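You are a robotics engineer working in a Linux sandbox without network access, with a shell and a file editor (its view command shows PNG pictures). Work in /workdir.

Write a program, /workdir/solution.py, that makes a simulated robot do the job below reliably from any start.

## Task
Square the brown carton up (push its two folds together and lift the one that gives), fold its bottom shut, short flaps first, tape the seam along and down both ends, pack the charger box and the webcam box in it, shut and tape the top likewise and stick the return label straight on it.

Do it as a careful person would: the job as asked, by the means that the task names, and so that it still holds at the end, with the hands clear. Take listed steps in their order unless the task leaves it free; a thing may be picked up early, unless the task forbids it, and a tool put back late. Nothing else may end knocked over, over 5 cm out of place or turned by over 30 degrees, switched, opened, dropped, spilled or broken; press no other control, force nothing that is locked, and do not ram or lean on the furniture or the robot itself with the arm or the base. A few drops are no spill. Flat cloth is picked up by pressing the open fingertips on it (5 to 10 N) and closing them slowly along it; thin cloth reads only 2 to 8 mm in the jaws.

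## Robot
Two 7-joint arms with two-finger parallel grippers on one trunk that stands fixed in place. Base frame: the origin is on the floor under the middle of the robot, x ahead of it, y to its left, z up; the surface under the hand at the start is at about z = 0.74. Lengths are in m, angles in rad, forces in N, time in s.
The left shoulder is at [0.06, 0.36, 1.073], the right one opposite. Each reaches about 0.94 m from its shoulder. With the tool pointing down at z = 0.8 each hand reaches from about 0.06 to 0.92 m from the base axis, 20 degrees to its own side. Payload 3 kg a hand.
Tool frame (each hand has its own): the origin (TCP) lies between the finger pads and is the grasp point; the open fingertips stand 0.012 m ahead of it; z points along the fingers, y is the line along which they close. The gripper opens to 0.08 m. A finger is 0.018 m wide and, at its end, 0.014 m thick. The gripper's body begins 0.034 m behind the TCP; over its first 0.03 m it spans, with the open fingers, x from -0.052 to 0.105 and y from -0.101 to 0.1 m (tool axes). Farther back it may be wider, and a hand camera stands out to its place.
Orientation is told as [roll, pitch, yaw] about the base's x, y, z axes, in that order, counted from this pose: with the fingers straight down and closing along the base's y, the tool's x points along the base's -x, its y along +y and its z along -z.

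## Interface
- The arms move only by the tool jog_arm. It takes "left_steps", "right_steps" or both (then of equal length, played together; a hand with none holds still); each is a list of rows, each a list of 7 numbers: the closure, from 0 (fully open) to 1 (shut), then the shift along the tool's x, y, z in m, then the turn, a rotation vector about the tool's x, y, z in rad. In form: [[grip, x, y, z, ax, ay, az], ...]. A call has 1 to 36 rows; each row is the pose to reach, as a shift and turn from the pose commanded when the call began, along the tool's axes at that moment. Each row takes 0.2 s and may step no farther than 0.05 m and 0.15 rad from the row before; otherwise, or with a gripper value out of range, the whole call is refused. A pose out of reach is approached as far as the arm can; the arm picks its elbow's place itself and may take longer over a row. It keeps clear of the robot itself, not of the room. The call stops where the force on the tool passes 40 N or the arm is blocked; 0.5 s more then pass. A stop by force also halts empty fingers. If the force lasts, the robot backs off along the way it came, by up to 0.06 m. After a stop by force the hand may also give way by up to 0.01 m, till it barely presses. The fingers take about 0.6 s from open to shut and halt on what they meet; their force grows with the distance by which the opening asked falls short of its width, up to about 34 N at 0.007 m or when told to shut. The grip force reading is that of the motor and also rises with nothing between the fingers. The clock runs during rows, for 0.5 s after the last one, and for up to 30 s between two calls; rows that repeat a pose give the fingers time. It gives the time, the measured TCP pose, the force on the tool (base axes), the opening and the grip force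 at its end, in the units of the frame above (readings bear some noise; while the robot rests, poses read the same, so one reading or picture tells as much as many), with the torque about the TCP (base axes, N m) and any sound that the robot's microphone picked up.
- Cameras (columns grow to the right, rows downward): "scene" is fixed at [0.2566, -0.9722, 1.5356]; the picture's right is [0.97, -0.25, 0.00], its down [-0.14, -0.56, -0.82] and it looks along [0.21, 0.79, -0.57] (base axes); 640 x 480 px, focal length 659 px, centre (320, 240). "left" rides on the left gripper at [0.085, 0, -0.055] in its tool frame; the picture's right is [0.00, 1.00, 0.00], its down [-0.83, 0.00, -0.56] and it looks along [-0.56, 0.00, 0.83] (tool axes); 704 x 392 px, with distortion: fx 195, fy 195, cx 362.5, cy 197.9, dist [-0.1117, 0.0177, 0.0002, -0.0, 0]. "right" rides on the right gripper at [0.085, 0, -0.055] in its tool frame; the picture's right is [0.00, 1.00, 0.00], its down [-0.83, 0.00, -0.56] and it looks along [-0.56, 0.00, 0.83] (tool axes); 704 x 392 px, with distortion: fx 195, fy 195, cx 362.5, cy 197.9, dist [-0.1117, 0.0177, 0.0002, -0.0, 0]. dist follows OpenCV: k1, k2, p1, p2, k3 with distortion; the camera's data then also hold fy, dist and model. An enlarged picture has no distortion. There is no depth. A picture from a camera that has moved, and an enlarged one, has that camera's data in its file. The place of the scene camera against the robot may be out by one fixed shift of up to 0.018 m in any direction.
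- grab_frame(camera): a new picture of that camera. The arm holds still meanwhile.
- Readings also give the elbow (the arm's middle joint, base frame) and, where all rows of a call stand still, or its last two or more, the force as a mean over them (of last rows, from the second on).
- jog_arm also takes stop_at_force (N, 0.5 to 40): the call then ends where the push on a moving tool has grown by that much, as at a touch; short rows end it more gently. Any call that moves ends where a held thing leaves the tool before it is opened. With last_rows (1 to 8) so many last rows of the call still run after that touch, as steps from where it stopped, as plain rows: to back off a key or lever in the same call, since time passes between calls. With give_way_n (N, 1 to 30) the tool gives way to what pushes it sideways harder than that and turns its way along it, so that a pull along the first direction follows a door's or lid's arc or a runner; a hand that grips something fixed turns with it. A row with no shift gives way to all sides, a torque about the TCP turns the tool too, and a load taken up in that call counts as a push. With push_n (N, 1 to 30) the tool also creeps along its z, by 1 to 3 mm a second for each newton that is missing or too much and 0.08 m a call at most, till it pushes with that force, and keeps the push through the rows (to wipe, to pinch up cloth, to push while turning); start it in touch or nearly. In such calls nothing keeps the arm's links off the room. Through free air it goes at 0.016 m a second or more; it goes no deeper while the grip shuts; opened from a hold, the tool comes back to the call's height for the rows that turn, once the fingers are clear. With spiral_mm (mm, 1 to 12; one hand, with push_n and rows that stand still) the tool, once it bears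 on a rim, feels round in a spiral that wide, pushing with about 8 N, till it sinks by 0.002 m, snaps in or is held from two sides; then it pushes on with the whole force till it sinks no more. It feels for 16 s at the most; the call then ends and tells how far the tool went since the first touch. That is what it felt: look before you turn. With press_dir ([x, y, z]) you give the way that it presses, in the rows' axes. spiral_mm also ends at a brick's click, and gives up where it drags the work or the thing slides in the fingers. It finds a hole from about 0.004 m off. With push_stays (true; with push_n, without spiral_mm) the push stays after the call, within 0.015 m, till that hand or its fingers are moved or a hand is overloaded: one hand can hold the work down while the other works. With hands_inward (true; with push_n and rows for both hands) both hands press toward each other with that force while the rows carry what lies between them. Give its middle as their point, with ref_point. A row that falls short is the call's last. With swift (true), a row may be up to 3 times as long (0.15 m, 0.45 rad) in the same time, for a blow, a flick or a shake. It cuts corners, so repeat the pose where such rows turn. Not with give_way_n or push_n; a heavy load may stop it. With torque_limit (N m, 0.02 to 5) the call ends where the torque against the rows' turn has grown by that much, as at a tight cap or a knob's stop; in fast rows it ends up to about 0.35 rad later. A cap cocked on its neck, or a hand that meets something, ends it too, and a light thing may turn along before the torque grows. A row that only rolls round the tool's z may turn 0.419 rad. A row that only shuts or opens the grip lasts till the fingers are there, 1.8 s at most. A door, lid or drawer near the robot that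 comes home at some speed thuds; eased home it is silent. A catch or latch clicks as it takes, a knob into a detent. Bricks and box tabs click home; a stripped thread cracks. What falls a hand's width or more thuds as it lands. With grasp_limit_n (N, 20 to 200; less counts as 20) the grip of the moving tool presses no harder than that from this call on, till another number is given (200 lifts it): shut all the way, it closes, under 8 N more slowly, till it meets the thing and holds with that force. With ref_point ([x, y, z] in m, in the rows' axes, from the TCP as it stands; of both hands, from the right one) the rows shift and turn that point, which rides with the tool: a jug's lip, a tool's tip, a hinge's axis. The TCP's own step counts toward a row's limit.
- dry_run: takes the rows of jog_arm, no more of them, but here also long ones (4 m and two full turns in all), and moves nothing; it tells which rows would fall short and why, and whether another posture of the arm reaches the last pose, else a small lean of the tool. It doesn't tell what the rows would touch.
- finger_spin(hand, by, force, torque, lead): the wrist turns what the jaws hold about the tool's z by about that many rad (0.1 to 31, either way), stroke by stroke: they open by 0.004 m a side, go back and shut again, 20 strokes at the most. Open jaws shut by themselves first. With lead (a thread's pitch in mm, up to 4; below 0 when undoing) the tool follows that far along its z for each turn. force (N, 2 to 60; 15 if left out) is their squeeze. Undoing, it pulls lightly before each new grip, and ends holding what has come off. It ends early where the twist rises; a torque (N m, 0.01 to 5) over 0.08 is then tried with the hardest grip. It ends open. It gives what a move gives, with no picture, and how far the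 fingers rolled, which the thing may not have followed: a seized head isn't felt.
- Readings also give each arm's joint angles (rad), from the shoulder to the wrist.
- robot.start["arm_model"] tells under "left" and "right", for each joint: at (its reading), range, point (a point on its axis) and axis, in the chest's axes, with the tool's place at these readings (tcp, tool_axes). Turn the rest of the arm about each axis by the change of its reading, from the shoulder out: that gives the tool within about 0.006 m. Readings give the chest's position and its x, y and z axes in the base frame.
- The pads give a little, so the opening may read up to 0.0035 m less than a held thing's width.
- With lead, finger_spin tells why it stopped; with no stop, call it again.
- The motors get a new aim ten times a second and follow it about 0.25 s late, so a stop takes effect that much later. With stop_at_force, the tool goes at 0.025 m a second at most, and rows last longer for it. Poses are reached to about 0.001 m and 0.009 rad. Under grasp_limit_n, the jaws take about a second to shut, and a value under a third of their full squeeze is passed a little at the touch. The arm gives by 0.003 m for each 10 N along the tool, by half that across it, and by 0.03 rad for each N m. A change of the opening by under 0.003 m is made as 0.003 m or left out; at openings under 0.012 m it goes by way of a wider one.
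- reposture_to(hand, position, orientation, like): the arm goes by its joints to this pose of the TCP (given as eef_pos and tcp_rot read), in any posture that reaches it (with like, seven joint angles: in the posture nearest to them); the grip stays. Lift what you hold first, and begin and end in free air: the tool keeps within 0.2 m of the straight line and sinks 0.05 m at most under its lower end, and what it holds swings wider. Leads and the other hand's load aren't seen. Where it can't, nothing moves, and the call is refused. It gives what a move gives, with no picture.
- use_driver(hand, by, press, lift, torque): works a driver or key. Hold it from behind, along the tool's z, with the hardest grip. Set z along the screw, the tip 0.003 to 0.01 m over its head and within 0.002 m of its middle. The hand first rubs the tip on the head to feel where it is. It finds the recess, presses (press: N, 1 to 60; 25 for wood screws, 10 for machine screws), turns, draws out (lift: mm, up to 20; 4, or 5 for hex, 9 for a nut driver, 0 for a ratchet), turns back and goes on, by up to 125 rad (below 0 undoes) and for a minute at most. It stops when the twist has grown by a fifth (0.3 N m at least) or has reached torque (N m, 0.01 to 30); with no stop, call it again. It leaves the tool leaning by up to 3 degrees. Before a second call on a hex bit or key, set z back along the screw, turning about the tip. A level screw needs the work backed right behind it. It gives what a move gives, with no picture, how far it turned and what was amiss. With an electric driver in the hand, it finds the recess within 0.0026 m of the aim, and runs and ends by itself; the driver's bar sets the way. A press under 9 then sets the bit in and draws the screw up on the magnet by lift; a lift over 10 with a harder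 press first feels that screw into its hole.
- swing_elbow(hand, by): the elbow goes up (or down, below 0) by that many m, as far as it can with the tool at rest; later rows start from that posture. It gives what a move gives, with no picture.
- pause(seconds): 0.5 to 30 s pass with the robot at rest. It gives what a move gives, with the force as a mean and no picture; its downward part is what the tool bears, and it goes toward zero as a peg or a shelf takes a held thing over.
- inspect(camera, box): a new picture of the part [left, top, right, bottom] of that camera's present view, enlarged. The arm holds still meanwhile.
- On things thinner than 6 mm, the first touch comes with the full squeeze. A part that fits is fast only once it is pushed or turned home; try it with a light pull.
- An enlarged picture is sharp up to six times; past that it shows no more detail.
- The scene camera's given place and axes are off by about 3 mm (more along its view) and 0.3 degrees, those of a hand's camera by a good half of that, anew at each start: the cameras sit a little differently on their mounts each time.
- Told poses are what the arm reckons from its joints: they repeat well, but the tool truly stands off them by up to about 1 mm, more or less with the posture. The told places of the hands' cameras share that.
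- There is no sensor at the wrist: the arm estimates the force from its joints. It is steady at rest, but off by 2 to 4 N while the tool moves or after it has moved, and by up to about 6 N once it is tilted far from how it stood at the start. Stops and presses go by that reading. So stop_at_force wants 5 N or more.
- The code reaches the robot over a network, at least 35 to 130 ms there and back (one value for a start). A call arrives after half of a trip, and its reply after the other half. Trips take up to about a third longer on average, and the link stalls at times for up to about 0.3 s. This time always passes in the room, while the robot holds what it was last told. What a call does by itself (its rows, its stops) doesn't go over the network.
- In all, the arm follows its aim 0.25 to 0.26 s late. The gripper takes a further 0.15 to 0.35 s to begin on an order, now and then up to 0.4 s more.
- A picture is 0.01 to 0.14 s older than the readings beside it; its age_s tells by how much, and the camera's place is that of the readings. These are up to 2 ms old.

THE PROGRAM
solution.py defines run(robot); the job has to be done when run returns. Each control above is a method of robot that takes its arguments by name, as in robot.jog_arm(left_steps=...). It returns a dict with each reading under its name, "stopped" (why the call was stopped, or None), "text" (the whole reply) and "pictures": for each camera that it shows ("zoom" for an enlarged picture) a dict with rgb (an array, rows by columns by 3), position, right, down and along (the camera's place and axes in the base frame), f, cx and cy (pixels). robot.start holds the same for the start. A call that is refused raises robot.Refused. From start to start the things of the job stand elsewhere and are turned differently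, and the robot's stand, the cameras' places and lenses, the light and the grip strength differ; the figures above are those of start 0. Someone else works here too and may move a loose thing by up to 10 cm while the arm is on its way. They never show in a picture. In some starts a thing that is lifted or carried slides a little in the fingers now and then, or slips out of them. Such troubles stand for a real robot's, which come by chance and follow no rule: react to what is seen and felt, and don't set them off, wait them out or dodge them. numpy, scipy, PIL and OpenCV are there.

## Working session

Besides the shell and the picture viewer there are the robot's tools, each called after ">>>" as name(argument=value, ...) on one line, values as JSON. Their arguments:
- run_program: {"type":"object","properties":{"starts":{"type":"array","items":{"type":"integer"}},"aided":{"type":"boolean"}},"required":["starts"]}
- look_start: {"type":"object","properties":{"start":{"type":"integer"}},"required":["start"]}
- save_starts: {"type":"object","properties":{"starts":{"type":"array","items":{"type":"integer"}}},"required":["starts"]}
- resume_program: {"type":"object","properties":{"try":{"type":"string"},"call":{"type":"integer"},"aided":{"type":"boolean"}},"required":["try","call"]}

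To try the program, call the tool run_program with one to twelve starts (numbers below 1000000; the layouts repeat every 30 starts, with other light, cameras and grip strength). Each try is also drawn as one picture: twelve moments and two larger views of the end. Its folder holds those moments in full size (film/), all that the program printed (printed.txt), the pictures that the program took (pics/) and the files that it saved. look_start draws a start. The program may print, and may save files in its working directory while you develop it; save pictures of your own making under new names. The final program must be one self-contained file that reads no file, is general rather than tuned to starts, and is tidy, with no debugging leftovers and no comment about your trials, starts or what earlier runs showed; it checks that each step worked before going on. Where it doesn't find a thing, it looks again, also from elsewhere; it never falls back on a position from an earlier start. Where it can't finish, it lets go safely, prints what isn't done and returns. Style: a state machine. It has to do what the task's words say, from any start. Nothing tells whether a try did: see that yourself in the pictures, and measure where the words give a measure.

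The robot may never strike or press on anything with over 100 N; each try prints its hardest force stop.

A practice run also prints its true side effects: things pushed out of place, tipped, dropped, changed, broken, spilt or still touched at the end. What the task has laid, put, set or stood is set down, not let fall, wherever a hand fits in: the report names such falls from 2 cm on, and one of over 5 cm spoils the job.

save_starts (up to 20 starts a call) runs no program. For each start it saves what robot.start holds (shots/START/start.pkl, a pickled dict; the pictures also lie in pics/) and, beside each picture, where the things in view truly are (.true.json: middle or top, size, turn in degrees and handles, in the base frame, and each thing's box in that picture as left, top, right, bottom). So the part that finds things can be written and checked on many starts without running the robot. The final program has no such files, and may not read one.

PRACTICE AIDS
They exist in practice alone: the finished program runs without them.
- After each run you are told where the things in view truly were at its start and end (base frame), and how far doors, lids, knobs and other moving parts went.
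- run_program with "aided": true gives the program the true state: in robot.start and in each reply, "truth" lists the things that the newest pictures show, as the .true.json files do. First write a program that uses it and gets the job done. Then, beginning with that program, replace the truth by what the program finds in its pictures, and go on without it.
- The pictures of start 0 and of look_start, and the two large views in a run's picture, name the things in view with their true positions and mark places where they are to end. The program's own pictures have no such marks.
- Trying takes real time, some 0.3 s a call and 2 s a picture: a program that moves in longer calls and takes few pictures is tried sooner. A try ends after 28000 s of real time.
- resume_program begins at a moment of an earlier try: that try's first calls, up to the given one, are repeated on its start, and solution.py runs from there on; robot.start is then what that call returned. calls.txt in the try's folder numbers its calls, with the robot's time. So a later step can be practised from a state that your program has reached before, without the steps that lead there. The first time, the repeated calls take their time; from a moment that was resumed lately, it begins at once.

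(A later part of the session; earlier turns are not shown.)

>>> run_program(starts=[31,32,33,34,35,47,38,39], aided=true)

```text
start 31: the program ran to its end; ended at 793 s after 461 calls; force stops 0; side effects: none; picture: runs/051_start31/film.png
truly, at the start (base frame, m): brown carton middle [0.513, -0.145, 0.742], turned -92.0 degrees; charger box middle [0.387, 0.052, 0.758], turned -104.0 degrees; brown carton inside top [0.468, -0.144, 0.818], turned -92.0 degrees; webcam box middle [0.574, 0.069, 0.76], turned 10.0 degrees; return label middle [0.7, 0.083, 0.815], turned -101.0 degrees; brown carton back wall middle [0.507, -0.295, 0.751], turned to 178.0 degrees (shut 90.0, open 0.0); brown carton right wall middle [0.505, -0.331, 0.744], turned to 2.0 degrees (shut 90.0, open 0.0); brown carton back bottom flap middle [0.418, -0.291, 0.751], turned to 0.0 degrees (shut 90.0, open 0.0); brown carton back top flap middle [0.595, -0.299, 0.751], turned to 0.0 degrees (shut 90.0, open 0.0); brown carton right bottom flap middle [0.42, -0.327, 0.744], turned to -0.0 degrees (shut 90.0, open 0.0); brown carton right top flap middle [0.59, -0.334, 0.744], turned to -0.0 degrees (shut 90.0, open 0.0); red tape gun middle [0.488, -0.498, 0.769], turned 15.0 degrees; carton leaflet middle [0.746, -0.245, 0.882], turned -90.0 degrees; brown carton front bottom flap middle [0.424, -0.142, 0.742], turned to 0.0 degrees (shut 90.0, open 0.0); brown carton left wall middle [0.514, -0.11, 0.748], turned to 2.0 degrees (shut 90.0, open 0.0); brown carton front top flap middle [0.602, -0.149, 0.742], turned to 0.0 degrees (shut 90.0, open 0.0)
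truly, at the end (base frame, m): brown carton middle [0.459, -0.211, 0.792], turned -100.0 degrees; webcam box middle [0.383, -0.201, 0.799], turned 170.0 degrees; return label middle [0.7, 0.083, 0.815], turned -101.0 degrees; brown carton right top flap middle [0.368, -0.273, 0.838], turned to 92.4 degrees (shut 90.0, open 0.0); brown carton front top flap middle [0.429, -0.206, 0.866], turned to 53.0 degrees (shut 90.0, open 0.0); brown carton right wall middle [0.362, -0.311, 0.792], turned to 87.5 degrees (shut 90.0, open 0.0); brown carton back top flap middle [0.336, -0.195, 0.866], turned to 53.0 degrees (shut 90.0, open 0.0); red tape gun middle [0.487, -0.497, 0.769], turned 18.0 degrees
truly, parts that move: brown carton back wall turns from 90 (shut) to 0 (open) degrees: 178 at the start, 45 to 178 on the way, 92.5 at the end; brown carton right wall turns from 90 (shut) to 0 (open) degrees: 2 at the start, 2 to 135 on the way, 87.5 at the end; brown carton back bottom flap turns from 90 (shut) to 0 (open) degrees: 0 at the start, -1.5 to 90.5 on the way, 90 at the end; brown carton back top flap turns from 90 (shut) to 0 (open) degrees: 0 at the start, -87.3 to 90.3 on the way, 53 at the end; brown carton right bottom flap turns from 90 (shut) to 0 (open) degrees: -0 at the start, -0 to 158.9 on the way, 93.5 at the end; brown carton right top flap turns from 90 (shut) to 0 (open) degrees: -0 at the start, -0.2 to 152.2 on the way, 92.4 at the end; brown carton front bottom flap turns from 90 (shut) to 0 (open) degrees: 0 at the start, -1.5 to 90.3 on the way, 90 at the end; brown carton left wall turns from 90 (shut) to 0 (open) degrees: 2 at the start, 2 to 135 on the way, 87.5 at the end
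8 not seen table 0.53
93 not seen webcam box 0.54
tape: a move was stopped: a hand fell short of its aim
@ 432 tape: a move was stopped: a hand fell short of its aim
@ 435 tape: a move was stopped: a hand fell short of its aim
@ 437 tape: a move was stopped: a hand fell short of its aim
@ 439 Not done: tape the top, put the tape gun back, stick the label
end 456 put_gun_back 647s

start 32: the program ran to its end; ended at 996 s after 585 calls; force stops 0; side effects: none; picture: runs/051_start32/film.png
truly, at the start (base frame, m): brown carton middle [0.42, -0.155, 0.742], turned -90.0 degrees; charger box middle [0.318, 0.068, 0.758], turned 16.0 degrees; brown carton inside top [0.375, -0.155, 0.818], turned -90.0 degrees; webcam box middle [0.474, 0.054, 0.76], turned 136.0 degrees; return label middle [0.6, 0.085, 0.815], turned -90.0 degrees; brown carton back wall middle [0.42, -0.305, 0.751], turned to 178.0 degrees (shut 90.0, open 0.0); brown carton right wall middle [0.42, -0.34, 0.744], turned to 2.0 degrees (shut 90.0, open 0.0); brown carton back top flap middle [0.509, -0.305, 0.751], turned to 0.0 degrees (shut 90.0, open 0.0); brown carton right top flap middle [0.505, -0.34, 0.744], turned to -0.0 degrees (shut 90.0, open 0.0); brown carton back bottom flap middle [0.331, -0.305, 0.751], turned to 0.0 degrees (shut 90.0, open 0.0); brown carton right bottom flap middle [0.335, -0.34, 0.744], turned to -0.0 degrees (shut 90.0, open 0.0); label feeder middle [0.626, 0.085, 0.777], turned -90.0 degrees; red tape gun middle [0.454, -0.526, 0.769], turned 2.0 degrees; brown carton front top flap middle [0.509, -0.155, 0.742], turned to 0.0 degrees (shut 90.0, open 0.0); carton leaflet middle [0.709, -0.23, 0.882], turned -90.0 degrees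; brown carton left wall middle [0.42, -0.12, 0.748], turned to 2.0 degrees (shut 90.0, open 0.0)
truly, at the end (base frame, m): brown carton middle [0.468, -0.212, 0.792], turned -99.0 degrees; return label middle [0.423, -0.209, 0.845], turned 172.0 degrees; brown carton right top flap middle [0.379, -0.276, 0.837], turned to 93.6 degrees (shut 90.0, open 0.0); brown carton right wall middle [0.374, -0.313, 0.792], turned to 87.7 degrees (shut 90.0, open 0.0); red tape gun middle [0.454, -0.524, 0.769], turned 4.0 degrees; brown carton front top flap middle [0.43, -0.206, 0.843], turned to 90.3 degrees (shut 90.0, open 0.0); brown carton back top flap middle [0.353, -0.2, 0.843], turned to 90.1 degrees (shut 90.0, open 0.0)
truly, parts that move: brown carton back wall turns from 90 (shut) to 0 (open) degrees: 178 at the start, 45 to 178 on the way, 92.3 at the end; brown carton right wall turns from 90 (shut) to 0 (open) degrees: 2 at the start, 2 to 135 on the way, 87.7 at the end; brown carton back top flap turns from 90 (shut) to 0 (open) degrees: 0 at the start, -88.3 to 90.3 on the way, 90.1 at the end; brown carton right top flap turns from 90 (shut) to 0 (open) degrees: -0 at the start, -0 to 154.3 on the way, 93.6 at the end; brown carton back bottom flap turns from 90 (shut) to 0 (open) degrees: 0 at the start, -2.4 to 90.5 on the way, 90 at the end; brown carton right bottom flap turns from 90 (shut) to 0 (open) degrees: -0 at the start, -0.2 to 159.4 on the way, 93.4 at the end; brown carton front top flap turns from 90 (shut) to 0 (open) degrees: 0 at the start, -88 to 90.3 on the way, 90.3 at the end; brown carton left wall turns from 90 (shut) to 0 (open) degrees: 2 at the start, 2 to 135 on the way, 87.7 at the end
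8 not seen table 0.5
93 not seen webcam box 0.55
347 STOP stopped in row 3 (left hand): the held thing left the tool; the comman
take_box: a move was stopped: stopped in row 3 (left hand): the held thing left the tool; the commanded pose is now the measured one
@ 347 Done.
end 582 check_label 825s

start 33: the program ran to its end; ended at 228 s after 131 calls; force stops 0; side effects: none; picture: runs/051_start33/film.png
truly, at the start (base frame, m): brown carton middle [0.512, -0.016, 0.742], turned -101.0 degrees; charger box middle [0.372, 0.227, 0.758], turned 146.0 degrees; brown carton inside top [0.469, -0.007, 0.818], turned -101.0 degrees; webcam box middle [0.534, 0.265, 0.76], turned -33.0 degrees; return label middle [0.65, 0.235, 0.815], turned -90.0 degrees; label feeder middle [0.676, 0.235, 0.777], turned -90.0 degrees; brown carton front bottom flap middle [0.425, 0.002, 0.742], turned to 0.0 degrees (shut 90.0, open 0.0); brown carton back bottom flap middle [0.396, -0.145, 0.751], turned to 0.0 degrees (shut 90.0, open 0.0); brown carton left bottom flap middle [0.436, 0.035, 0.748], turned to 0.0 degrees (shut 90.0, open 0.0); brown carton back wall middle [0.483, -0.163, 0.751], turned to 178.0 degrees (shut 90.0, open 0.0); brown carton left wall middle [0.519, 0.019, 0.748], turned to 2.0 degrees (shut 90.0, open 0.0); brown carton right bottom flap middle [0.393, -0.18, 0.744], turned to -0.0 degrees (shut 90.0, open 0.0); brown carton right wall middle [0.476, -0.197, 0.744], turned to 2.0 degrees (shut 90.0, open 0.0); brown carton left top flap middle [0.603, 0.002, 0.748], turned to 0.0 degrees (shut 90.0, open 0.0); brown carton front top flap middle [0.599, -0.033, 0.742], turned to 0.0 degrees (shut 90.0, open 0.0); brown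 carton back top flap middle [0.57, -0.18, 0.751], turned to 0.0 degrees (shut 90.0, open 0.0)
truly, at the end (base frame, m): charger box middle [0.372, 0.227, 0.758], turned 146.0 degrees; brown carton inside top [0.483, 0.056, 0.818], turned -102.0 degrees; webcam box middle [0.534, 0.265, 0.76], turned -33.0 degrees; return label middle [0.65, 0.235, 0.815], turned -90.0 degrees; red tape gun middle [0.504, -0.376, 0.769], turned 2.0 degrees
truly, parts that move: brown carton front bottom flap turns from 90 (shut) to 0 (open) degrees: 0 at the start, 0 to 0.2 on the way, 0.2 at the end; brown carton back bottom flap turns from 90 (shut) to 0 (open) degrees: 0 at the start, 0 to 0 on the way, 0 at the end; brown carton left bottom flap turns from 90 (shut) to 0 (open) degrees: 0 at the start, 0 to 0 on the way, 0 at the end; brown carton back wall turns from 90 (shut) to 0 (open) degrees: 178 at the start, 165.7 to 178 on the way, 169.6 at the end; brown carton left wall turns from 90 (shut) to 0 (open) degrees: 2 at the start, 2 to 14.3 on the way, 10.4 at the end; brown carton right bottom flap turns from 90 (shut) to 0 (open) degrees: -0 at the start, -0.1 to -0 on the way, -0.1 at the end; brown carton right wall turns from 90 (shut) to 0 (open) degrees: 2 at the start, 2 to 14.3 on the way, 10.4 at the end; brown carton left top flap turns from 90 (shut) to 0 (open) degrees: 0 at the start, 0 to 0 on the way, 0 at the end
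8 not seen table 0.55
62 check_square carton moved [  7. -31.] 0.88
62 check_square carton moved [  3. 127.] 0.96
check_square: the walls stand at 8 degrees
@ 62 106 check_square carton moved [  4. -30.] 0.88
106 check_square carton moved [  1. 128.] 0.96
check_square: the walls stand at 9 degrees
@ 106 square: the arms have no room (left ('label', 0))
@ 107 check_square: the walls stand at 9 degrees
@ 116 square: the arms have no room (left ('label', 0))
@ 117 check_square: the walls stand at 9 degrees
@ 126 Not done: square the carton, fold the bottom, tape the bottom, pack the charger box, pack the webcam box, fold the top, tape the top, put the tape gun back, stick the label
end 131 check_square 157s

start 34: the program ran to its end; ended at 468 s after 304 calls; force stops 0; side effects: none; picture: runs/051_start34/film.png
truly, at the start (base frame, m): brown carton middle [0.464, -0.105, 0.742], turned -95.0 degrees; charger box middle [0.355, 0.106, 0.758], turned 99.0 degrees; brown carton inside top [0.42, -0.101, 0.818], turned -95.0 degrees; webcam box middle [0.509, 0.124, 0.76], turned -123.0 degrees; return label middle [0.625, 0.132, 0.815], turned -86.0 degrees; label feeder middle [0.651, 0.133, 0.777], turned -86.0 degrees; carton leaflet middle [0.709, -0.182, 0.882], turned -91.0 degrees; brown carton back top flap middle [0.541, -0.261, 0.751], turned to 0.0 degrees (shut 90.0, open 0.0); brown carton back wall middle [0.452, -0.254, 0.751], turned to 178.0 degrees (shut 90.0, open 0.0); brown carton front top flap middle [0.553, -0.112, 0.742], turned to 0.0 degrees (shut 90.0, open 0.0); brown carton left top flap middle [0.552, -0.077, 0.748], turned to 0.0 degrees (shut 90.0, open 0.0); brown carton left wall middle [0.467, -0.07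, 0.748], turned to 2.0 degrees (shut 90.0, open 0.0); brown carton right wall middle [0.449, -0.289, 0.744], turned to 2.0 degrees (shut 90.0, open 0.0); brown carton back bottom flap middle [0.364, -0.247, 0.751], turned to 0.0 degrees (shut 90.0, open 0.0); brown carton front bottom flap middle [0.376, -0.097, 0.742], turned to 0.0 degrees (shut 90.0, open 0.0); brown carton left bottom flap middle [0.383, -0.063, 0.748], turned to 0.0 degrees (shut 90.0, open 0.0)
truly, at the end (base frame, m): brown carton middle [0.308, -0.179, 0.866], turned -98.0 degrees; charger box middle [0.355, 0.106, 0.758], turned 99.0 degrees; brown carton inside top [0.384, -0.189, 0.911], turned -98.0 degrees; webcam box middle [0.509, 0.124, 0.76], turned -123.0 degrees; return label middle [0.625, 0.132, 0.815], turned -86.0 degrees; brown carton right bottom flap middle [0.375, -0.266, 0.91], turned to 95.2 degrees (shut 90.0, open 0.0); brown carton right wall middle [0.368, -0.303, 0.866], turned to 87.4 degrees (shut 90.0, open 0.0); brown carton back bottom flap middle [0.429, -0.202, 0.94], turned to 53.1 degrees (shut 90.0, open 0.0); brown carton front bottom flap middle [0.338, -0.183, 0.94], turned to 53.2 degrees (shut 90.0, open 0.0); brown carton back wall middle [0.459, -0.206, 0.866], turned to 92.6 degrees (shut 90.0, open 0.0); red tape gun middle [0.455, -0.472, 0.769], turned 9.0 degrees; brown carton right top flap middle [0.368, -0.303, 0.782], turned to 0.0 degrees (shut 90.0, open 0.0); brown carton left bottom flap middle [0.392, -0.119, 0.914], turned to 89.4 degrees (shut 90.0, open 0.0)
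truly, parts that move: brown carton back top flap turns from 90 (shut) to 0 (open) degrees: 0 at the start, 0 to 1.9 on the way, 0.6 at the end; brown carton back wall turns from 90 (shut) to 0 (open) degrees: 178 at the start, 47 to 178 on the way, 92.6 at the end; brown carton front top flap turns from 90 (shut) to 0 (open) degrees: 0 at the start, -0.4 to 1.3 on the way, 1.2 at the end; brown carton left top flap turns from 90 (shut) to 0 (open) degrees: 0 at the start, 0 to 0 on the way, 0 at the end; brown carton left wall turns from 90 (shut) to 0 (open) degrees: 2 at the start, 2 to 133 on the way, 87.4 at the end; brown carton right wall turns from 90 (shut) to 0 (open) degrees: 2 at the start, 2 to 133 on the way, 87.4 at the end; brown carton back bottom flap turns from 90 (shut) to 0 (open) degrees: 0 at the start, -2.2 to 90.5 on the way, 53.1 at the end; brown carton front bottom flap turns from 90 (shut) to 0 (open) degrees: 0 at the start, -1.4 to 90.4 on the way, 53.2 at the end
8 not seen table 0.55
tape: the roller does not meet the carton
@ 213 222 tape carton moved [  0. -20.] 0.99
231 not seen tape gun 0.0
tape: the carton has been moved
@ 231 tape: the roller does not meet the carton
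@ 267 286 not seen tape gun 0.0
tape: the carton has been moved
@ 286 Not done: tape the bottom, pack the charger box, pack the webcam box, fold the top, tape the top, put the tape gun back, stick the label
end 302 put_gun_back 395s

start 35: the program ran to its end; ended at 1192 s after 685 calls; force stops 0; side effects: none; picture: runs/051_start35/film.png
truly, at the start (base frame, m): brown carton middle [0.37, -0.147, 0.742], turned -75.0 degrees; charger box middle [0.34, 0.059, 0.758], turned 79.0 degrees; brown carton inside top [0.327, -0.159, 0.818], turned -75.0 degrees; webcam box middle [0.477, 0.07, 0.76], turned -173.0 degrees; return label middle [0.615, 0.084, 0.815], turned -108.0 degrees; label feeder middle [0.639, 0.076, 0.777], turned -108.0 degrees; carton leaflet middle [0.705, -0.298, 0.882], turned -88.0 degrees; red tape gun middle [0.447, -0.479, 0.769], turned 0.0 degrees; brown carton back top flap middle [0.495, -0.268, 0.751], turned to 0.0 degrees (shut 90.0, open 0.0); brown carton back wall middle [0.409, -0.292, 0.751], turned to 178.0 degrees (shut 90.0, open 0.0); brown carton left top flap middle [0.443, -0.091, 0.748], turned to 0.0 degrees (shut 90.0, open 0.0); brown carton front top flap middle [0.456, -0.124, 0.742], turned to 0.0 degrees (shut 90.0, open 0.0); brown carton back bottom flap middle [0.323, -0.315, 0.751], turned to 0.0 degrees (shut 90.0, open 0.0); brown carton left wall middle [0.361, -0.113, 0.748], turned to 2.0 degrees (shut 90.0, open 0.0)
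truly, at the end (base frame, m): brown carton middle [0.469, -0.263, 0.792], turned -108.0 degrees; return label middle [0.425, -0.253, 0.846], turned 161.0 degrees; brown carton right top flap middle [0.37, -0.312, 0.838], turned to 91.6 degrees (shut 90.0, open 0.0); brown carton front top flap middle [0.433, -0.251, 0.844], turned to 89.1 degrees (shut 90.0, open 0.0); brown carton right wall middle [0.36, -0.348, 0.792], turned to 87.5 degrees (shut 90.0, open 0.0); brown carton back top flap middle [0.357, -0.233, 0.843], turned to 89.8 degrees (shut 90.0, open 0.0); red tape gun middle [0.446, -0.478, 0.769], turned 1.0 degrees; brown carton left top flap middle [0.419, -0.173, 0.839], turned to 89.7 degrees (shut 90.0, open 0.0)
truly, parts that move: brown carton back top flap turns from 90 (shut) to 0 (open) degrees: 0 at the start, -87.7 to 90.3 on the way, 89.8 at the end; brown carton back wall turns from 90 (shut) to 0 (open) degrees: 178 at the start, 45.3 to 178 on the way, 92.5 at the end; brown carton left top flap turns from 90 (shut) to 0 (open) degrees: 0 at the start, 0 to 146.8 on the way, 89.7 at the end; brown carton front top flap turns from 90 (shut) to 0 (open) degrees: 0 at the start, -88.1 to 90.3 on the way, 89.1 at the end; brown carton back bottom flap turns from 90 (shut) to 0 (open) degrees: 0 at the start, -1.9 to 90.5 on the way, 90 at the end; brown carton left wall turns from 90 (shut) to 0 (open) degrees: 2 at the start, 2 to 134.7 on the way, 87.5 at the end; brown carton front bottom flap turns from 90 (shut) to 0 (open) degrees: 0 at the start, -1.4 to 90.4 on the way, 90 at the end; brown carton left bottom flap turns from 90 (shut) to 0 (open) degrees: 0 at the start, 0 to 144.3 on the way, 89.7 at the end
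8 not seen table 0.47
tape: the tape was not cut
@ 252 375 not seen webcam box 0.53
427 STOP stopped in row 3 (left hand): the held thing left the tool; the comman
take_box: a move was stopped: stopped in row 3 (left hand): the held thing left the tool; the commanded pose is now the measured one
@ 427 Done.
end 682 check_label 972s

start 47: the program ran to its end; ended at 1037 s after 593 calls; force stops 0; side effects: none; picture: runs/051_start47/film.png
truly, at the start (base frame, m): brown carton middle [0.385, -0.066, 0.742], turned -89.0 degrees; charger box middle [0.392, 0.166, 0.758], turned -79.0 degrees; brown carton inside top [0.341, -0.067, 0.818], turned -89.0 degrees; webcam box middle [0.482, 0.139, 0.76], turned 79.0 degrees; return label middle [0.624, 0.162, 0.815], turned -78.0 degrees; carton leaflet middle [0.71, -0.134, 0.882], turned -91.0 degrees; label feeder middle [0.649, 0.168, 0.777], turned -78.0 degrees; brown carton back top flap middle [0.477, -0.214, 0.751], turned to 0.0 degrees (shut 90.0, open 0.0); brown carton front top flap middle [0.474, -0.064, 0.742], turned to 0.0 degrees (shut 90.0, open 0.0); brown carton left top flap middle [0.47, -0.029, 0.748], turned to 0.0 degrees (shut 90.0, open 0.0); brown carton back wall middle [0.388, -0.216, 0.751], turned to 178.0 degrees (shut 90.0, open 0.0); red tape gun middle [0.43, -0.41, 0.769], turned 4.0 degrees; brown carton left wall middle [0.385, -0.031, 0.748], turned to 2.0 degrees (shut 90.0, open 0.0); brown carton back bottom flap middle [0.3, -0.217, 0.751], turned to 0.0 degrees (shut 90.0, open 0.0)
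truly, at the end (base frame, m): brown carton middle [0.441, -0.073, 0.792], turned -99.0 degrees; return label middle [0.393, -0.069, 0.845], turned 171.0 degrees; red tape gun middle [0.431, -0.408, 0.769], turned 5.0 degrees
truly, parts that move: brown carton back top flap turns from 90 (shut) to 0 (open) degrees: 0 at the start, -88.4 to 90.4 on the way, 90.1 at the end; brown carton front top flap turns from 90 (shut) to 0 (open) degrees: 0 at the start, -88.1 to 90.3 on the way, 90.3 at the end; brown carton left top flap turns from 90 (shut) to 0 (open) degrees: 0 at the start, -0.1 to 146.8 on the way, 90 at the end; brown carton back wall turns from 90 (shut) to 0 (open) degrees: 178 at the start, 45.2 to 178 on the way, 92.4 at the end; brown carton left wall turns from 90 (shut) to 0 (open) degrees: 2 at the start, 2 to 134.8 on the way, 87.6 at the end; brown carton back bottom flap turns from 90 (shut) to 0 (open) degrees: 0 at the start, -2 to 90.5 on the way, 90 at the end; brown carton front bottom flap turns from 90 (shut) to 0 (open) degrees: 0 at the start, -1.5 to 90.4 on the way, 90 at the end; brown carton left bottom flap turns from 90 (shut) to 0 (open) degrees: 0 at the start, -0.1 to 146 on the way, 89.7 at the end
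8 not seen table 0.23
16 not seen table 0.49
Done.
end 593 check_label 890s

start 38: the program ran to its end; ended at 589 s after 342 calls; force stops 0; side effects: none; picture: runs/051_start38/film.png
truly, at the start (base frame, m): brown carton middle [0.538, -0.112, 0.742], turned -91.0 degrees; charger box middle [0.374, 0.1, 0.758], turned 99.0 degrees; brown carton inside top [0.494, -0.112, 0.818], turned -91.0 degrees; webcam box middle [0.565, 0.115, 0.76], turned -100.0 degrees; return label middle [0.706, 0.113, 0.815], turned -91.0 degrees; label feeder middle [0.732, 0.112, 0.777], turned -91.0 degrees; brown carton back wall middle [0.536, -0.262, 0.751], turned to 178.0 degrees (shut 90.0, open 0.0); brown carton back bottom flap middle [0.447, -0.261, 0.751], turned to 0.0 degrees (shut 90.0, open 0.0); carton leaflet middle [0.759, -0.18, 0.882], turned -90.0 degrees; brown carton right wall middle [0.535, -0.298, 0.744], turned to 2.0 degrees (shut 90.0, open 0.0); brown carton left wall middle [0.539, -0.077, 0.748], turned to 2.0 degrees (shut 90.0, open 0.0); brown carton back top flap middle [0.625, -0.264, 0.751], turned to 0.0 degrees (shut 90.0, open 0.0); brown carton front bottom flap middle [0.45, -0.111, 0.742], turned to 0.0 degrees (shut 90.0, open 0.0); brown carton right bottom flap middle [0.45, -0.296, 0.744], turned to -0.0 degrees (shut 90.0, open 0.0); brown carton left bottom flap middle [0.454, -0.076, 0.748], turned to 0.0 degrees (shut 90.0, open 0.0); brown carton front top flap middle [0.627, -0.114, 0.742], turned to 0.0 degrees (shut 90.0, open 0.0)
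truly, at the end (base frame, m): brown carton middle [0.491, -0.277, 0.792], turned -108.0 degrees; charger box middle [0.421, -0.259, 0.762], turned 162.0 degrees; brown carton inside top [0.418, -0.253, 0.748], turned -108.0 degrees; webcam box middle [0.565, 0.115, 0.76], turned -100.0 degrees; return label middle [0.706, 0.113, 0.815], turned -91.0 degrees; brown carton right top flap middle [0.382, -0.362, 0.877], turned to 0.0 degrees (shut 90.0, open 0.0); brown carton front top flap middle [0.519, -0.286, 0.867], turned to -50.4 degrees (shut 90.0, open 0.0); brown carton right wall middle [0.382, -0.362, 0.792], turned to 87.6 degrees (shut 90.0, open 0.0); brown carton back top flap middle [0.315, -0.226, 0.868], turned to -50.0 degrees (shut 90.0, open 0.0); red tape gun middle [0.514, -0.507, 0.769], turned 5.0 degrees; brown carton left top flap middle [0.452, -0.15, 0.877], turned to 0.0 degrees (shut 90.0, open 0.0); brown carton right bottom flap middle [0.393, -0.326, 0.747], turned to 92.1 degrees (shut 90.0, open 0.0); brown carton back wall middle [0.343, -0.235, 0.792], turned to 92.4 degrees (shut 90.0, open 0.0)
truly, parts that move: brown carton back wall turns from 90 (shut) to 0 (open) degrees: 178 at the start, 45.1 to 178 on the way, 92.4 at the end; brown carton back bottom flap turns from 90 (shut) to 0 (open) degrees: 0 at the start, -1.5 to 90.4 on the way, 90.1 at the end; brown carton right wall turns from 90 (shut) to 0 (open) degrees: 2 at the start, 2 to 134.9 on the way, 87.6 at the end; brown carton left wall turns from 90 (shut) to 0 (open) degrees: 2 at the start, 2 to 134.9 on the way, 87.6 at the end; brown carton back top flap turns from 90 (shut) to 0 (open) degrees: 0 at the start, -86.9 to 1.5 on the way, -50 at the end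; brown carton front bottom flap turns from 90 (shut) to 0 (open) degrees: 0 at the start, -1.5 to 90.3 on the way, 90.2 at the end; brown carton right bottom flap turns from 90 (shut) to 0 (open) degrees: -0 at the start, -0.1 to 156.6 on the way, 92.1 at the end; brown carton left bottom flap turns from 90 (shut) to 0 (open) degrees: 0 at the start, 0 to 147.4 on the way, 89.9 at the end
take_box: the arms have no room (left ('label', 1))
@ 331 take_box: the arms have no room (left ('label', 1))
@ 333 take_box: the arms have no room (left ('label', 1))
@ 334 take_box: the arms have no room (left ('label', 1))
@ 335 Not done: pack the webcam box, fold the top, tape the top, put the tape gun back, stick the label
end 342 take_box 492s

start 39: the program ran to its end; ended at 873 s after 531 calls; force stops 0; side effects: none; picture: runs/051_start39/film.png
truly, at the start (base frame, m): brown carton middle [0.444, -0.065, 0.742], turned -96.0 degrees; charger box middle [0.355, 0.162, 0.758], turned -101.0 degrees; brown carton inside top [0.4, -0.06, 0.818], turned -96.0 degrees; webcam box middle [0.478, 0.191, 0.76], turned 60.0 degrees; return label middle [0.6, 0.185, 0.815], turned -90.0 degrees; brown carton back top flap middle [0.516, -0.224, 0.751], turned to 0.0 degrees (shut 90.0, open 0.0); brown carton back wall middle [0.428, -0.214, 0.751], turned to 178.0 degrees (shut 90.0, open 0.0); carton leaflet middle [0.709, -0.13, 0.882], turned -90.0 degrees; brown carton right wall middle [0.424, -0.249, 0.744], turned to 2.0 degrees (shut 90.0, open 0.0); brown carton front top flap middle [0.532, -0.075, 0.742], turned to 0.0 degrees (shut 90.0, open 0.0); brown carton left top flap middle [0.532, -0.039, 0.748], turned to 0.0 degrees (shut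 90.0, open 0.0); brown carton back bottom flap middle [0.34, -0.205, 0.751], turned to 0.0 degrees (shut 90.0, open 0.0); brown carton left wall middle [0.448, -0.03, 0.748], turned to 2.0 degrees (shut 90.0, open 0.0); brown carton right bottom flap middle [0.34, -0.24, 0.744], turned to -0.0 degrees (shut 90.0, open 0.0); label feeder middle [0.626, 0.185, 0.777], turned -90.0 degrees; red tape gun middle [0.454, -0.426, 0.769], turned 2.0 degrees
truly, at the end (base frame, m): brown carton middle [0.468, -0.185, 0.792], turned -100.0 degrees; charger box middle [0.393, -0.173, 0.762], turned -10.0 degrees; brown carton inside top [0.392, -0.172, 0.748], turned -100.0 degrees; webcam box middle [0.479, 0.211, 0.76], turned 60.0 degrees; return label middle [0.6, 0.185, 0.815], turned -90.0 degrees; brown carton right top flap middle [0.373, -0.286, 0.877], turned to -0.0 degrees (shut 90.0, open 0.0); red tape gun middle [0.455, -0.461, 0.769], turned 3.0 degrees; brown carton right wall middle [0.373, -0.286, 0.792], turned to 87.5 degrees (shut 90.0, open 0.0); brown carton front top flap middle [0.497, -0.19, 0.867], turned to -50.7 degrees (shut 90.0, open 0.0); brown carton back top flap middle [0.286, -0.161, 0.868], turned to -49.8 degrees (shut 90.0, open 0.0)
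truly, parts that move: brown carton back top flap turns from 90 (shut) to 0 (open) degrees: 0 at the start, -86.5 to 1.7 on the way, -49.8 at the end; brown carton back wall turns from 90 (shut) to 0 (open) degrees: 178 at the start, 49.8 to 178 on the way, 92.5 at the end; brown carton right wall turns from 90 (shut) to 0 (open) degrees: 2 at the start, 2 to 130.2 on the way, 87.5 at the end; brown carton front top flap turns from 90 (shut) to 0 (open) degrees: 0 at the start, -87.9 to 0.8 on the way, -50.7 at the end; brown carton left top flap turns from 90 (shut) to 0 (open) degrees: 0 at the start, 0 to 0 on the way, 0 at the end; brown carton back bottom flap turns from 90 (shut) to 0 (open) degrees: 0 at the start, -2.4 to 90.4 on the way, 90.1 at the end; brown carton left wall turns from 90 (shut) to 0 (open) degrees: 2 at the start, 2 to 130.2 on the way, 87.5 at the end; brown carton right bottom flap turns from 90 (shut) to 0 (open) degrees: -0 at the start, -0.1 to 156.7 on the way, 92.3 at the end
8 not seen table 0.53
69 check_square carton moved [ 11. -39.] 0.88
69 check_square carton moved [  6. 117.] 0.96
check_square: the walls stand at 7 degrees
@ 69 83 not seen carton 0.48
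110 not seen carton 0.48
139 not seen carton 0.48
168 not seen carton 0.47
make_room: the carton does not stay where it was seen
@ 182 221 check_square carton moved [  3. -49.] 0.85
221 check_square carton moved [ -2. 109.] 0.96
check_square: the walls stand at 9 degrees
@ 221 take_box: the arms have no room (left ('label', 1))
@ 520 take_box: the arms have no room (left ('label', 1))
@ 522 take_box: the arms have no room (left ('label', 1))
@ 523 take_box: the arms have no room (left ('label', 1))
@ 524 Not done: pack the webcam box, fold the top, tape the top, put the tape gun back, stick the label
end 531 take_box 660s
```

```bash
cd /workdir; wc -l src/*.py; cat dev/hook.py; cat dev/make.py
```

```text
  125 src/a_geo.py
  127 src/b_arm.py
  128 src/c_plan.py
  264 src/d_moves.py
   90 src/e_rig.py
  279 src/f_see.py
  108 src/g_eyes.py
   82 src/g_stroke.py
  672 src/h_job.py
 1875 total


# ================= dev hook
import pickle, time, traceback, base64
np.set_printoptions(precision=3, suppress=True, linewidth=200)
LOG = open('log.txt', 'w')
def log(*a): print(*a, file=LOG, flush=True)
N = [RESUME['call'] if RESUME else 0]
def short_truth(rep):
    T = {t['name'].replace('brown carton ', '').replace('brown carton', 'front'): t for t in rep.get('truth') or []}
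    return T
def carton_truth(T):
    f = T.get('front'); b = T.get('back wall')
    ang = ' '.join(f"{''.join(w[0] for w in k.split())}={t['now']:.0f}" for k, t in sorted(T.items()) if 'now' in t)
    mid = (np.array(f['centre']) + b['centre']) / 2 if f and b else None
    return f"mid {mid} front {f and (f['centre'], f['yaw'], f['tilt'])} {ang}"
_call = Rig.call
def call(self, control, **a):
    rep = _call(self, control, **a)
    N[0] += 1
    if control in ('jog_arm', 'pause', 'reposture_to'):
        R = self.readings
        log(f"  [{N[0]}] {control[:3]} {'L' * ('left_steps' in a)}{'R' * ('right_steps' in a)}{a.get('hand', '')} FL{R['left_wrist_force']} FR{R['right_wrist_force']} w {R['left_width']} {R['right_width']}",
            rep.get('heard') or '', rep['stopped'] or '', *[k for k in rep if 'leant' in k or 'short' in k])
        if rep['stopped'] and 'stop_at_force' not in a or any('leant' in k for k in rep): print(N[0], 'STOP', str(rep['stopped'])[:70], *[k for k in rep if 'leant' in k])
    return rep
Rig.call = call
_look = Job.look
def look(self, hands=HANDS):
    if TRUTH: self.rig.picture('scene')
    n0 = N[0]; _look(self, hands); w = self.world
    pickle.dump(dict(calls={h: n0 + 1 + i for i, h in enumerate(hands)}, q=self.rig.postures, widths={h: self.rig.width(h) for h in HANDS}, places={k: tuple(v) for k, v in w.places.items()},
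                     greys=w.greys, state=CUR[0], upright=self.upright, carton=w.shapes['carton'].extras, truth=self.rig.readings.get('truth')), open(f'look_{n0 + 1:03d}.pkl', 'wb'))
    if TRUTH: log(f'  [{n0 + 1}] truth', carton_truth(short_truth(self.rig.readings)))
Job.look = look
_locate = locate
def locate(views, shape, area, expected=None):
    s = _locate(views, shape, area, expected); LAST[0] = s
    return s
LAST = [None]; CUR = [None]
_sight = World.sight
def sight(self, name, shape, expected):
    s = _sight(self, name, shape, expected); old = self.places.get(name)
    if s.place is not None:
        d = old and old.inverse() @ s.place
        log(f'  [{N[0]}] spy {name} m={s.match:.2f} {s.place.p[:2]} {s.place.yaw:.1f} ex={np.round(s.extras)}', f'moved {np.round(d.p[:2] * 1e3)} {d.yaw:.1f}' if old else '')
        ims = []
        for v in self.views.values():
            im = np.clip(v.rgb[:, :, ::-1], 0, 255).astype(np.uint8).copy()
            if name != 'table':
                for k, f in shape.parts(*s.extras):
                    cv2.drawContours(im, cv2.findContours(v.silhouette(s.place @ f), cv2.RETR_LIST, cv2.CHAIN_APPROX_NONE)[0], -1, (0, 255, 0), 1)
            ims.append(im)
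        if CUR[0] != 'survey' or s.match < 0.6: cv2.imwrite(f'spy_{N[0]:03d}_{name[:3]}.jpg', np.hstack(ims))
        if d and np.linalg.norm(d.p) > 0.02 and s.match > 0.55: print(N[0], CUR[0], name, 'moved', np.round(d.p[:2] * 1e3), round(s.match, 2))
    else: log(f'  [{N[0]}] spy {name} nothing')
    if s.match < 0.55: print(N[0], 'not seen', name, round(float(s.match), 2))
    return s
World.sight = sight
_grasp = Job.grasp_gun
def grasp_gun(self):
    r = _grasp(self); log('  grip force', self.rig.readings['right_grip_force']); self.rig.picture('right'); log(f'  [{N[0]}] INHAND grip'); return r
Job.grasp_gun = grasp_gun
for _n in ('up_the_first_end', 'down_the_second_end'):
    def _w(self, f=getattr(TapeStroke, _n), n=_n):
        self.rig.picture('right'); log(f'  [{N[0]}] INHAND {n}'); return f(self)
    setattr(TapeStroke, _n, _w)
_gc = Job.get_clear
def get_clear(self):
    log(f'[{N[0]}] TROUBLE', traceback.format_exc().splitlines()[-1]); print('@', N[0], end=' '); return _gc(self)
Job.get_clear = get_clear
_roll = TapeStroke.roll
def roll(self, *way, **k):
    r = _roll(self, *way, **k); log('@', *(f'{v * 1000:.1f}' for v in way[-1][:2]), round(way[-1][2]), np.round(r[0][1:], 1), *r[1]); return r
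TapeStroke.roll = roll
_repose = Rig.repose
def repose(self, hand, pose, like):
    ok = _repose(self, hand, pose, like)
    if not ok: log('  REFUSED', hand, pose.p, like)
    return ok
Rig.repose = repose
_approach = Job.approach
def approach(self, options, scene, *a):
    key, plan = self.best(options, scene, *a); log(f'  plan {str(key)[:90]} {plan.merit:.2f} {plan.why}')
    return _approach(self, options, scene, *a)
Job.approach = approach
_route = Planner.route
def route(self, *a):
    r = _route(self, *a); log(f'  route {r[0]:.2f}', [h for h, _ in r[1]]); return r
Planner.route = route
_pb = Job.places_by
def places_by(self, c, half, *a):
    t = time.time(); r = _pb(self, c, half, *a)
    if time.time() - t > 0.0 and sys._getframe(2).f_code.co_name != 'merits': log(f'  place[{sys._getframe(1).f_code.co_name}] {r[0]:.2f}', r[1] and (r[1].p[:2], round(r[1].yaw)), f'{time.time() - t:.1f}s')
    return r
import sys
Job.places_by = places_by
def wrap_state(name):
    f = getattr(Job, name)
    def g(self):
        CUR[0] = name; log(f'[{N[0]}] == {name} t={self.rig.readings["clock"]}')
        w = self.world; views, w.views = w.views, {}
        mem = dict(call=N[0], state=name, job={k: v for k, v in vars(self).items() if k not in ('rig', 'planner', 'world', 'fallback')}, closure=self.rig.closure, aim=self.rig.aim,
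                   world={k: v for k, v in vars(w).items() if k != 'shapes'}, carton=NAMES[id(w.shapes['carton'])][1])
        pickle.dump(plain(mem), open(f'st_{N[0]:03d}_{name}.pkl', 'wb')); w.views = views
        if name == UNTIL and (not RESUME or N[0] > RESUME['call']): return None
        return f(self)
    g.__name__ = name; g.__doc__ = f.__doc__; setattr(Job, name, g)
def plain(v):
    if isinstance(v, Pose): return ('POSE', v.p, v.R)
    if isinstance(v, dict): return {k: plain(x) for k, x in v.items()}
    return v
def unplain(v):
    if isinstance(v, tuple) and v and isinstance(v[0], str) and v[0] == 'POSE': return Pose(v[1], v[2])
    if isinstance(v, dict): return {k: unplain(x) for k, x in v.items()}
    return v
NAMES = {id(FLAT_CARTON): (0, 'FLAT_CARTON')}
def _named(f):
    def g(*a):
        s = f(*a); NAMES[id(s)] = (s, f'{f.__name__}{a!r}'.replace('np.float64', '')); return s
    return g
standing, lying = _named(standing), _named(lying)
for _n in STATES:
    if hasattr(Job, _n): wrap_state(_n)
def run(robot):
    t0 = time.time()
    if RESUME: robot.start['arm_model'] = ARM_MODEL
    job = Job(robot); state = job.survey
    if RESUME:
        m = unplain(RESUME); vars(job).update(m['job']); vars(job.world).update(m['world']); job.rig.closure = m['closure']; job.rig.aim = m['aim'] or job.rig.aim
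        job.world.shapes['carton'] = eval(m['carton']); state = getattr(job, m['state'])
    try:
        (globals()['experiment'](job) if 'experiment' in globals() else job.run(state))
    except Exception as e:
        log(traceback.format_exc()); print(N[0], CUR[0], 'EXC', repr(e)[:200])
    print('end', N[0], CUR[0], f'{time.time() - t0:.0f}s')
"""make.py [final] [until=state] [from=runs/x/st_..pkl] [truth] [x=dev/exp.py]"""
import sys,glob,pickle,base64
a=dict((x.split('=')+[''])[:2] for x in sys.argv[1:])
s=''.join(open(f).read() for f in sorted(glob.glob('/workdir/src/*.py')))
if 'final' not in a:
    b=lambda d:f"__import__('pickle').loads(__import__('base64').b64decode({base64.b64encode(d)!r}))"
    s+=f"\nTRUTH={'truth' in a}\nUNTIL={a.get('until')!r}\nSTATES={open('/workdir/dev/states.txt').read().split()!r}\n"
    if 'from' in a:
        f=glob.glob(a['from'])[0]; print(f)
        s+=f"RESUME={b(open(f,'rb').read())}\nARM_MODEL={pickle.load(open('/workdir/shots/16/start.pkl','rb'))['arm_model']!r}\n"
    else: s+="RESUME=None\n"
    s+=open('/workdir/dev/hook.py').read()
    if 'x' in a: s+='\n'+open(a['x']).read()
compile(s,'solution.py','exec'); open(a.get('out','/workdir/solution.py'),'w').write(s)
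```

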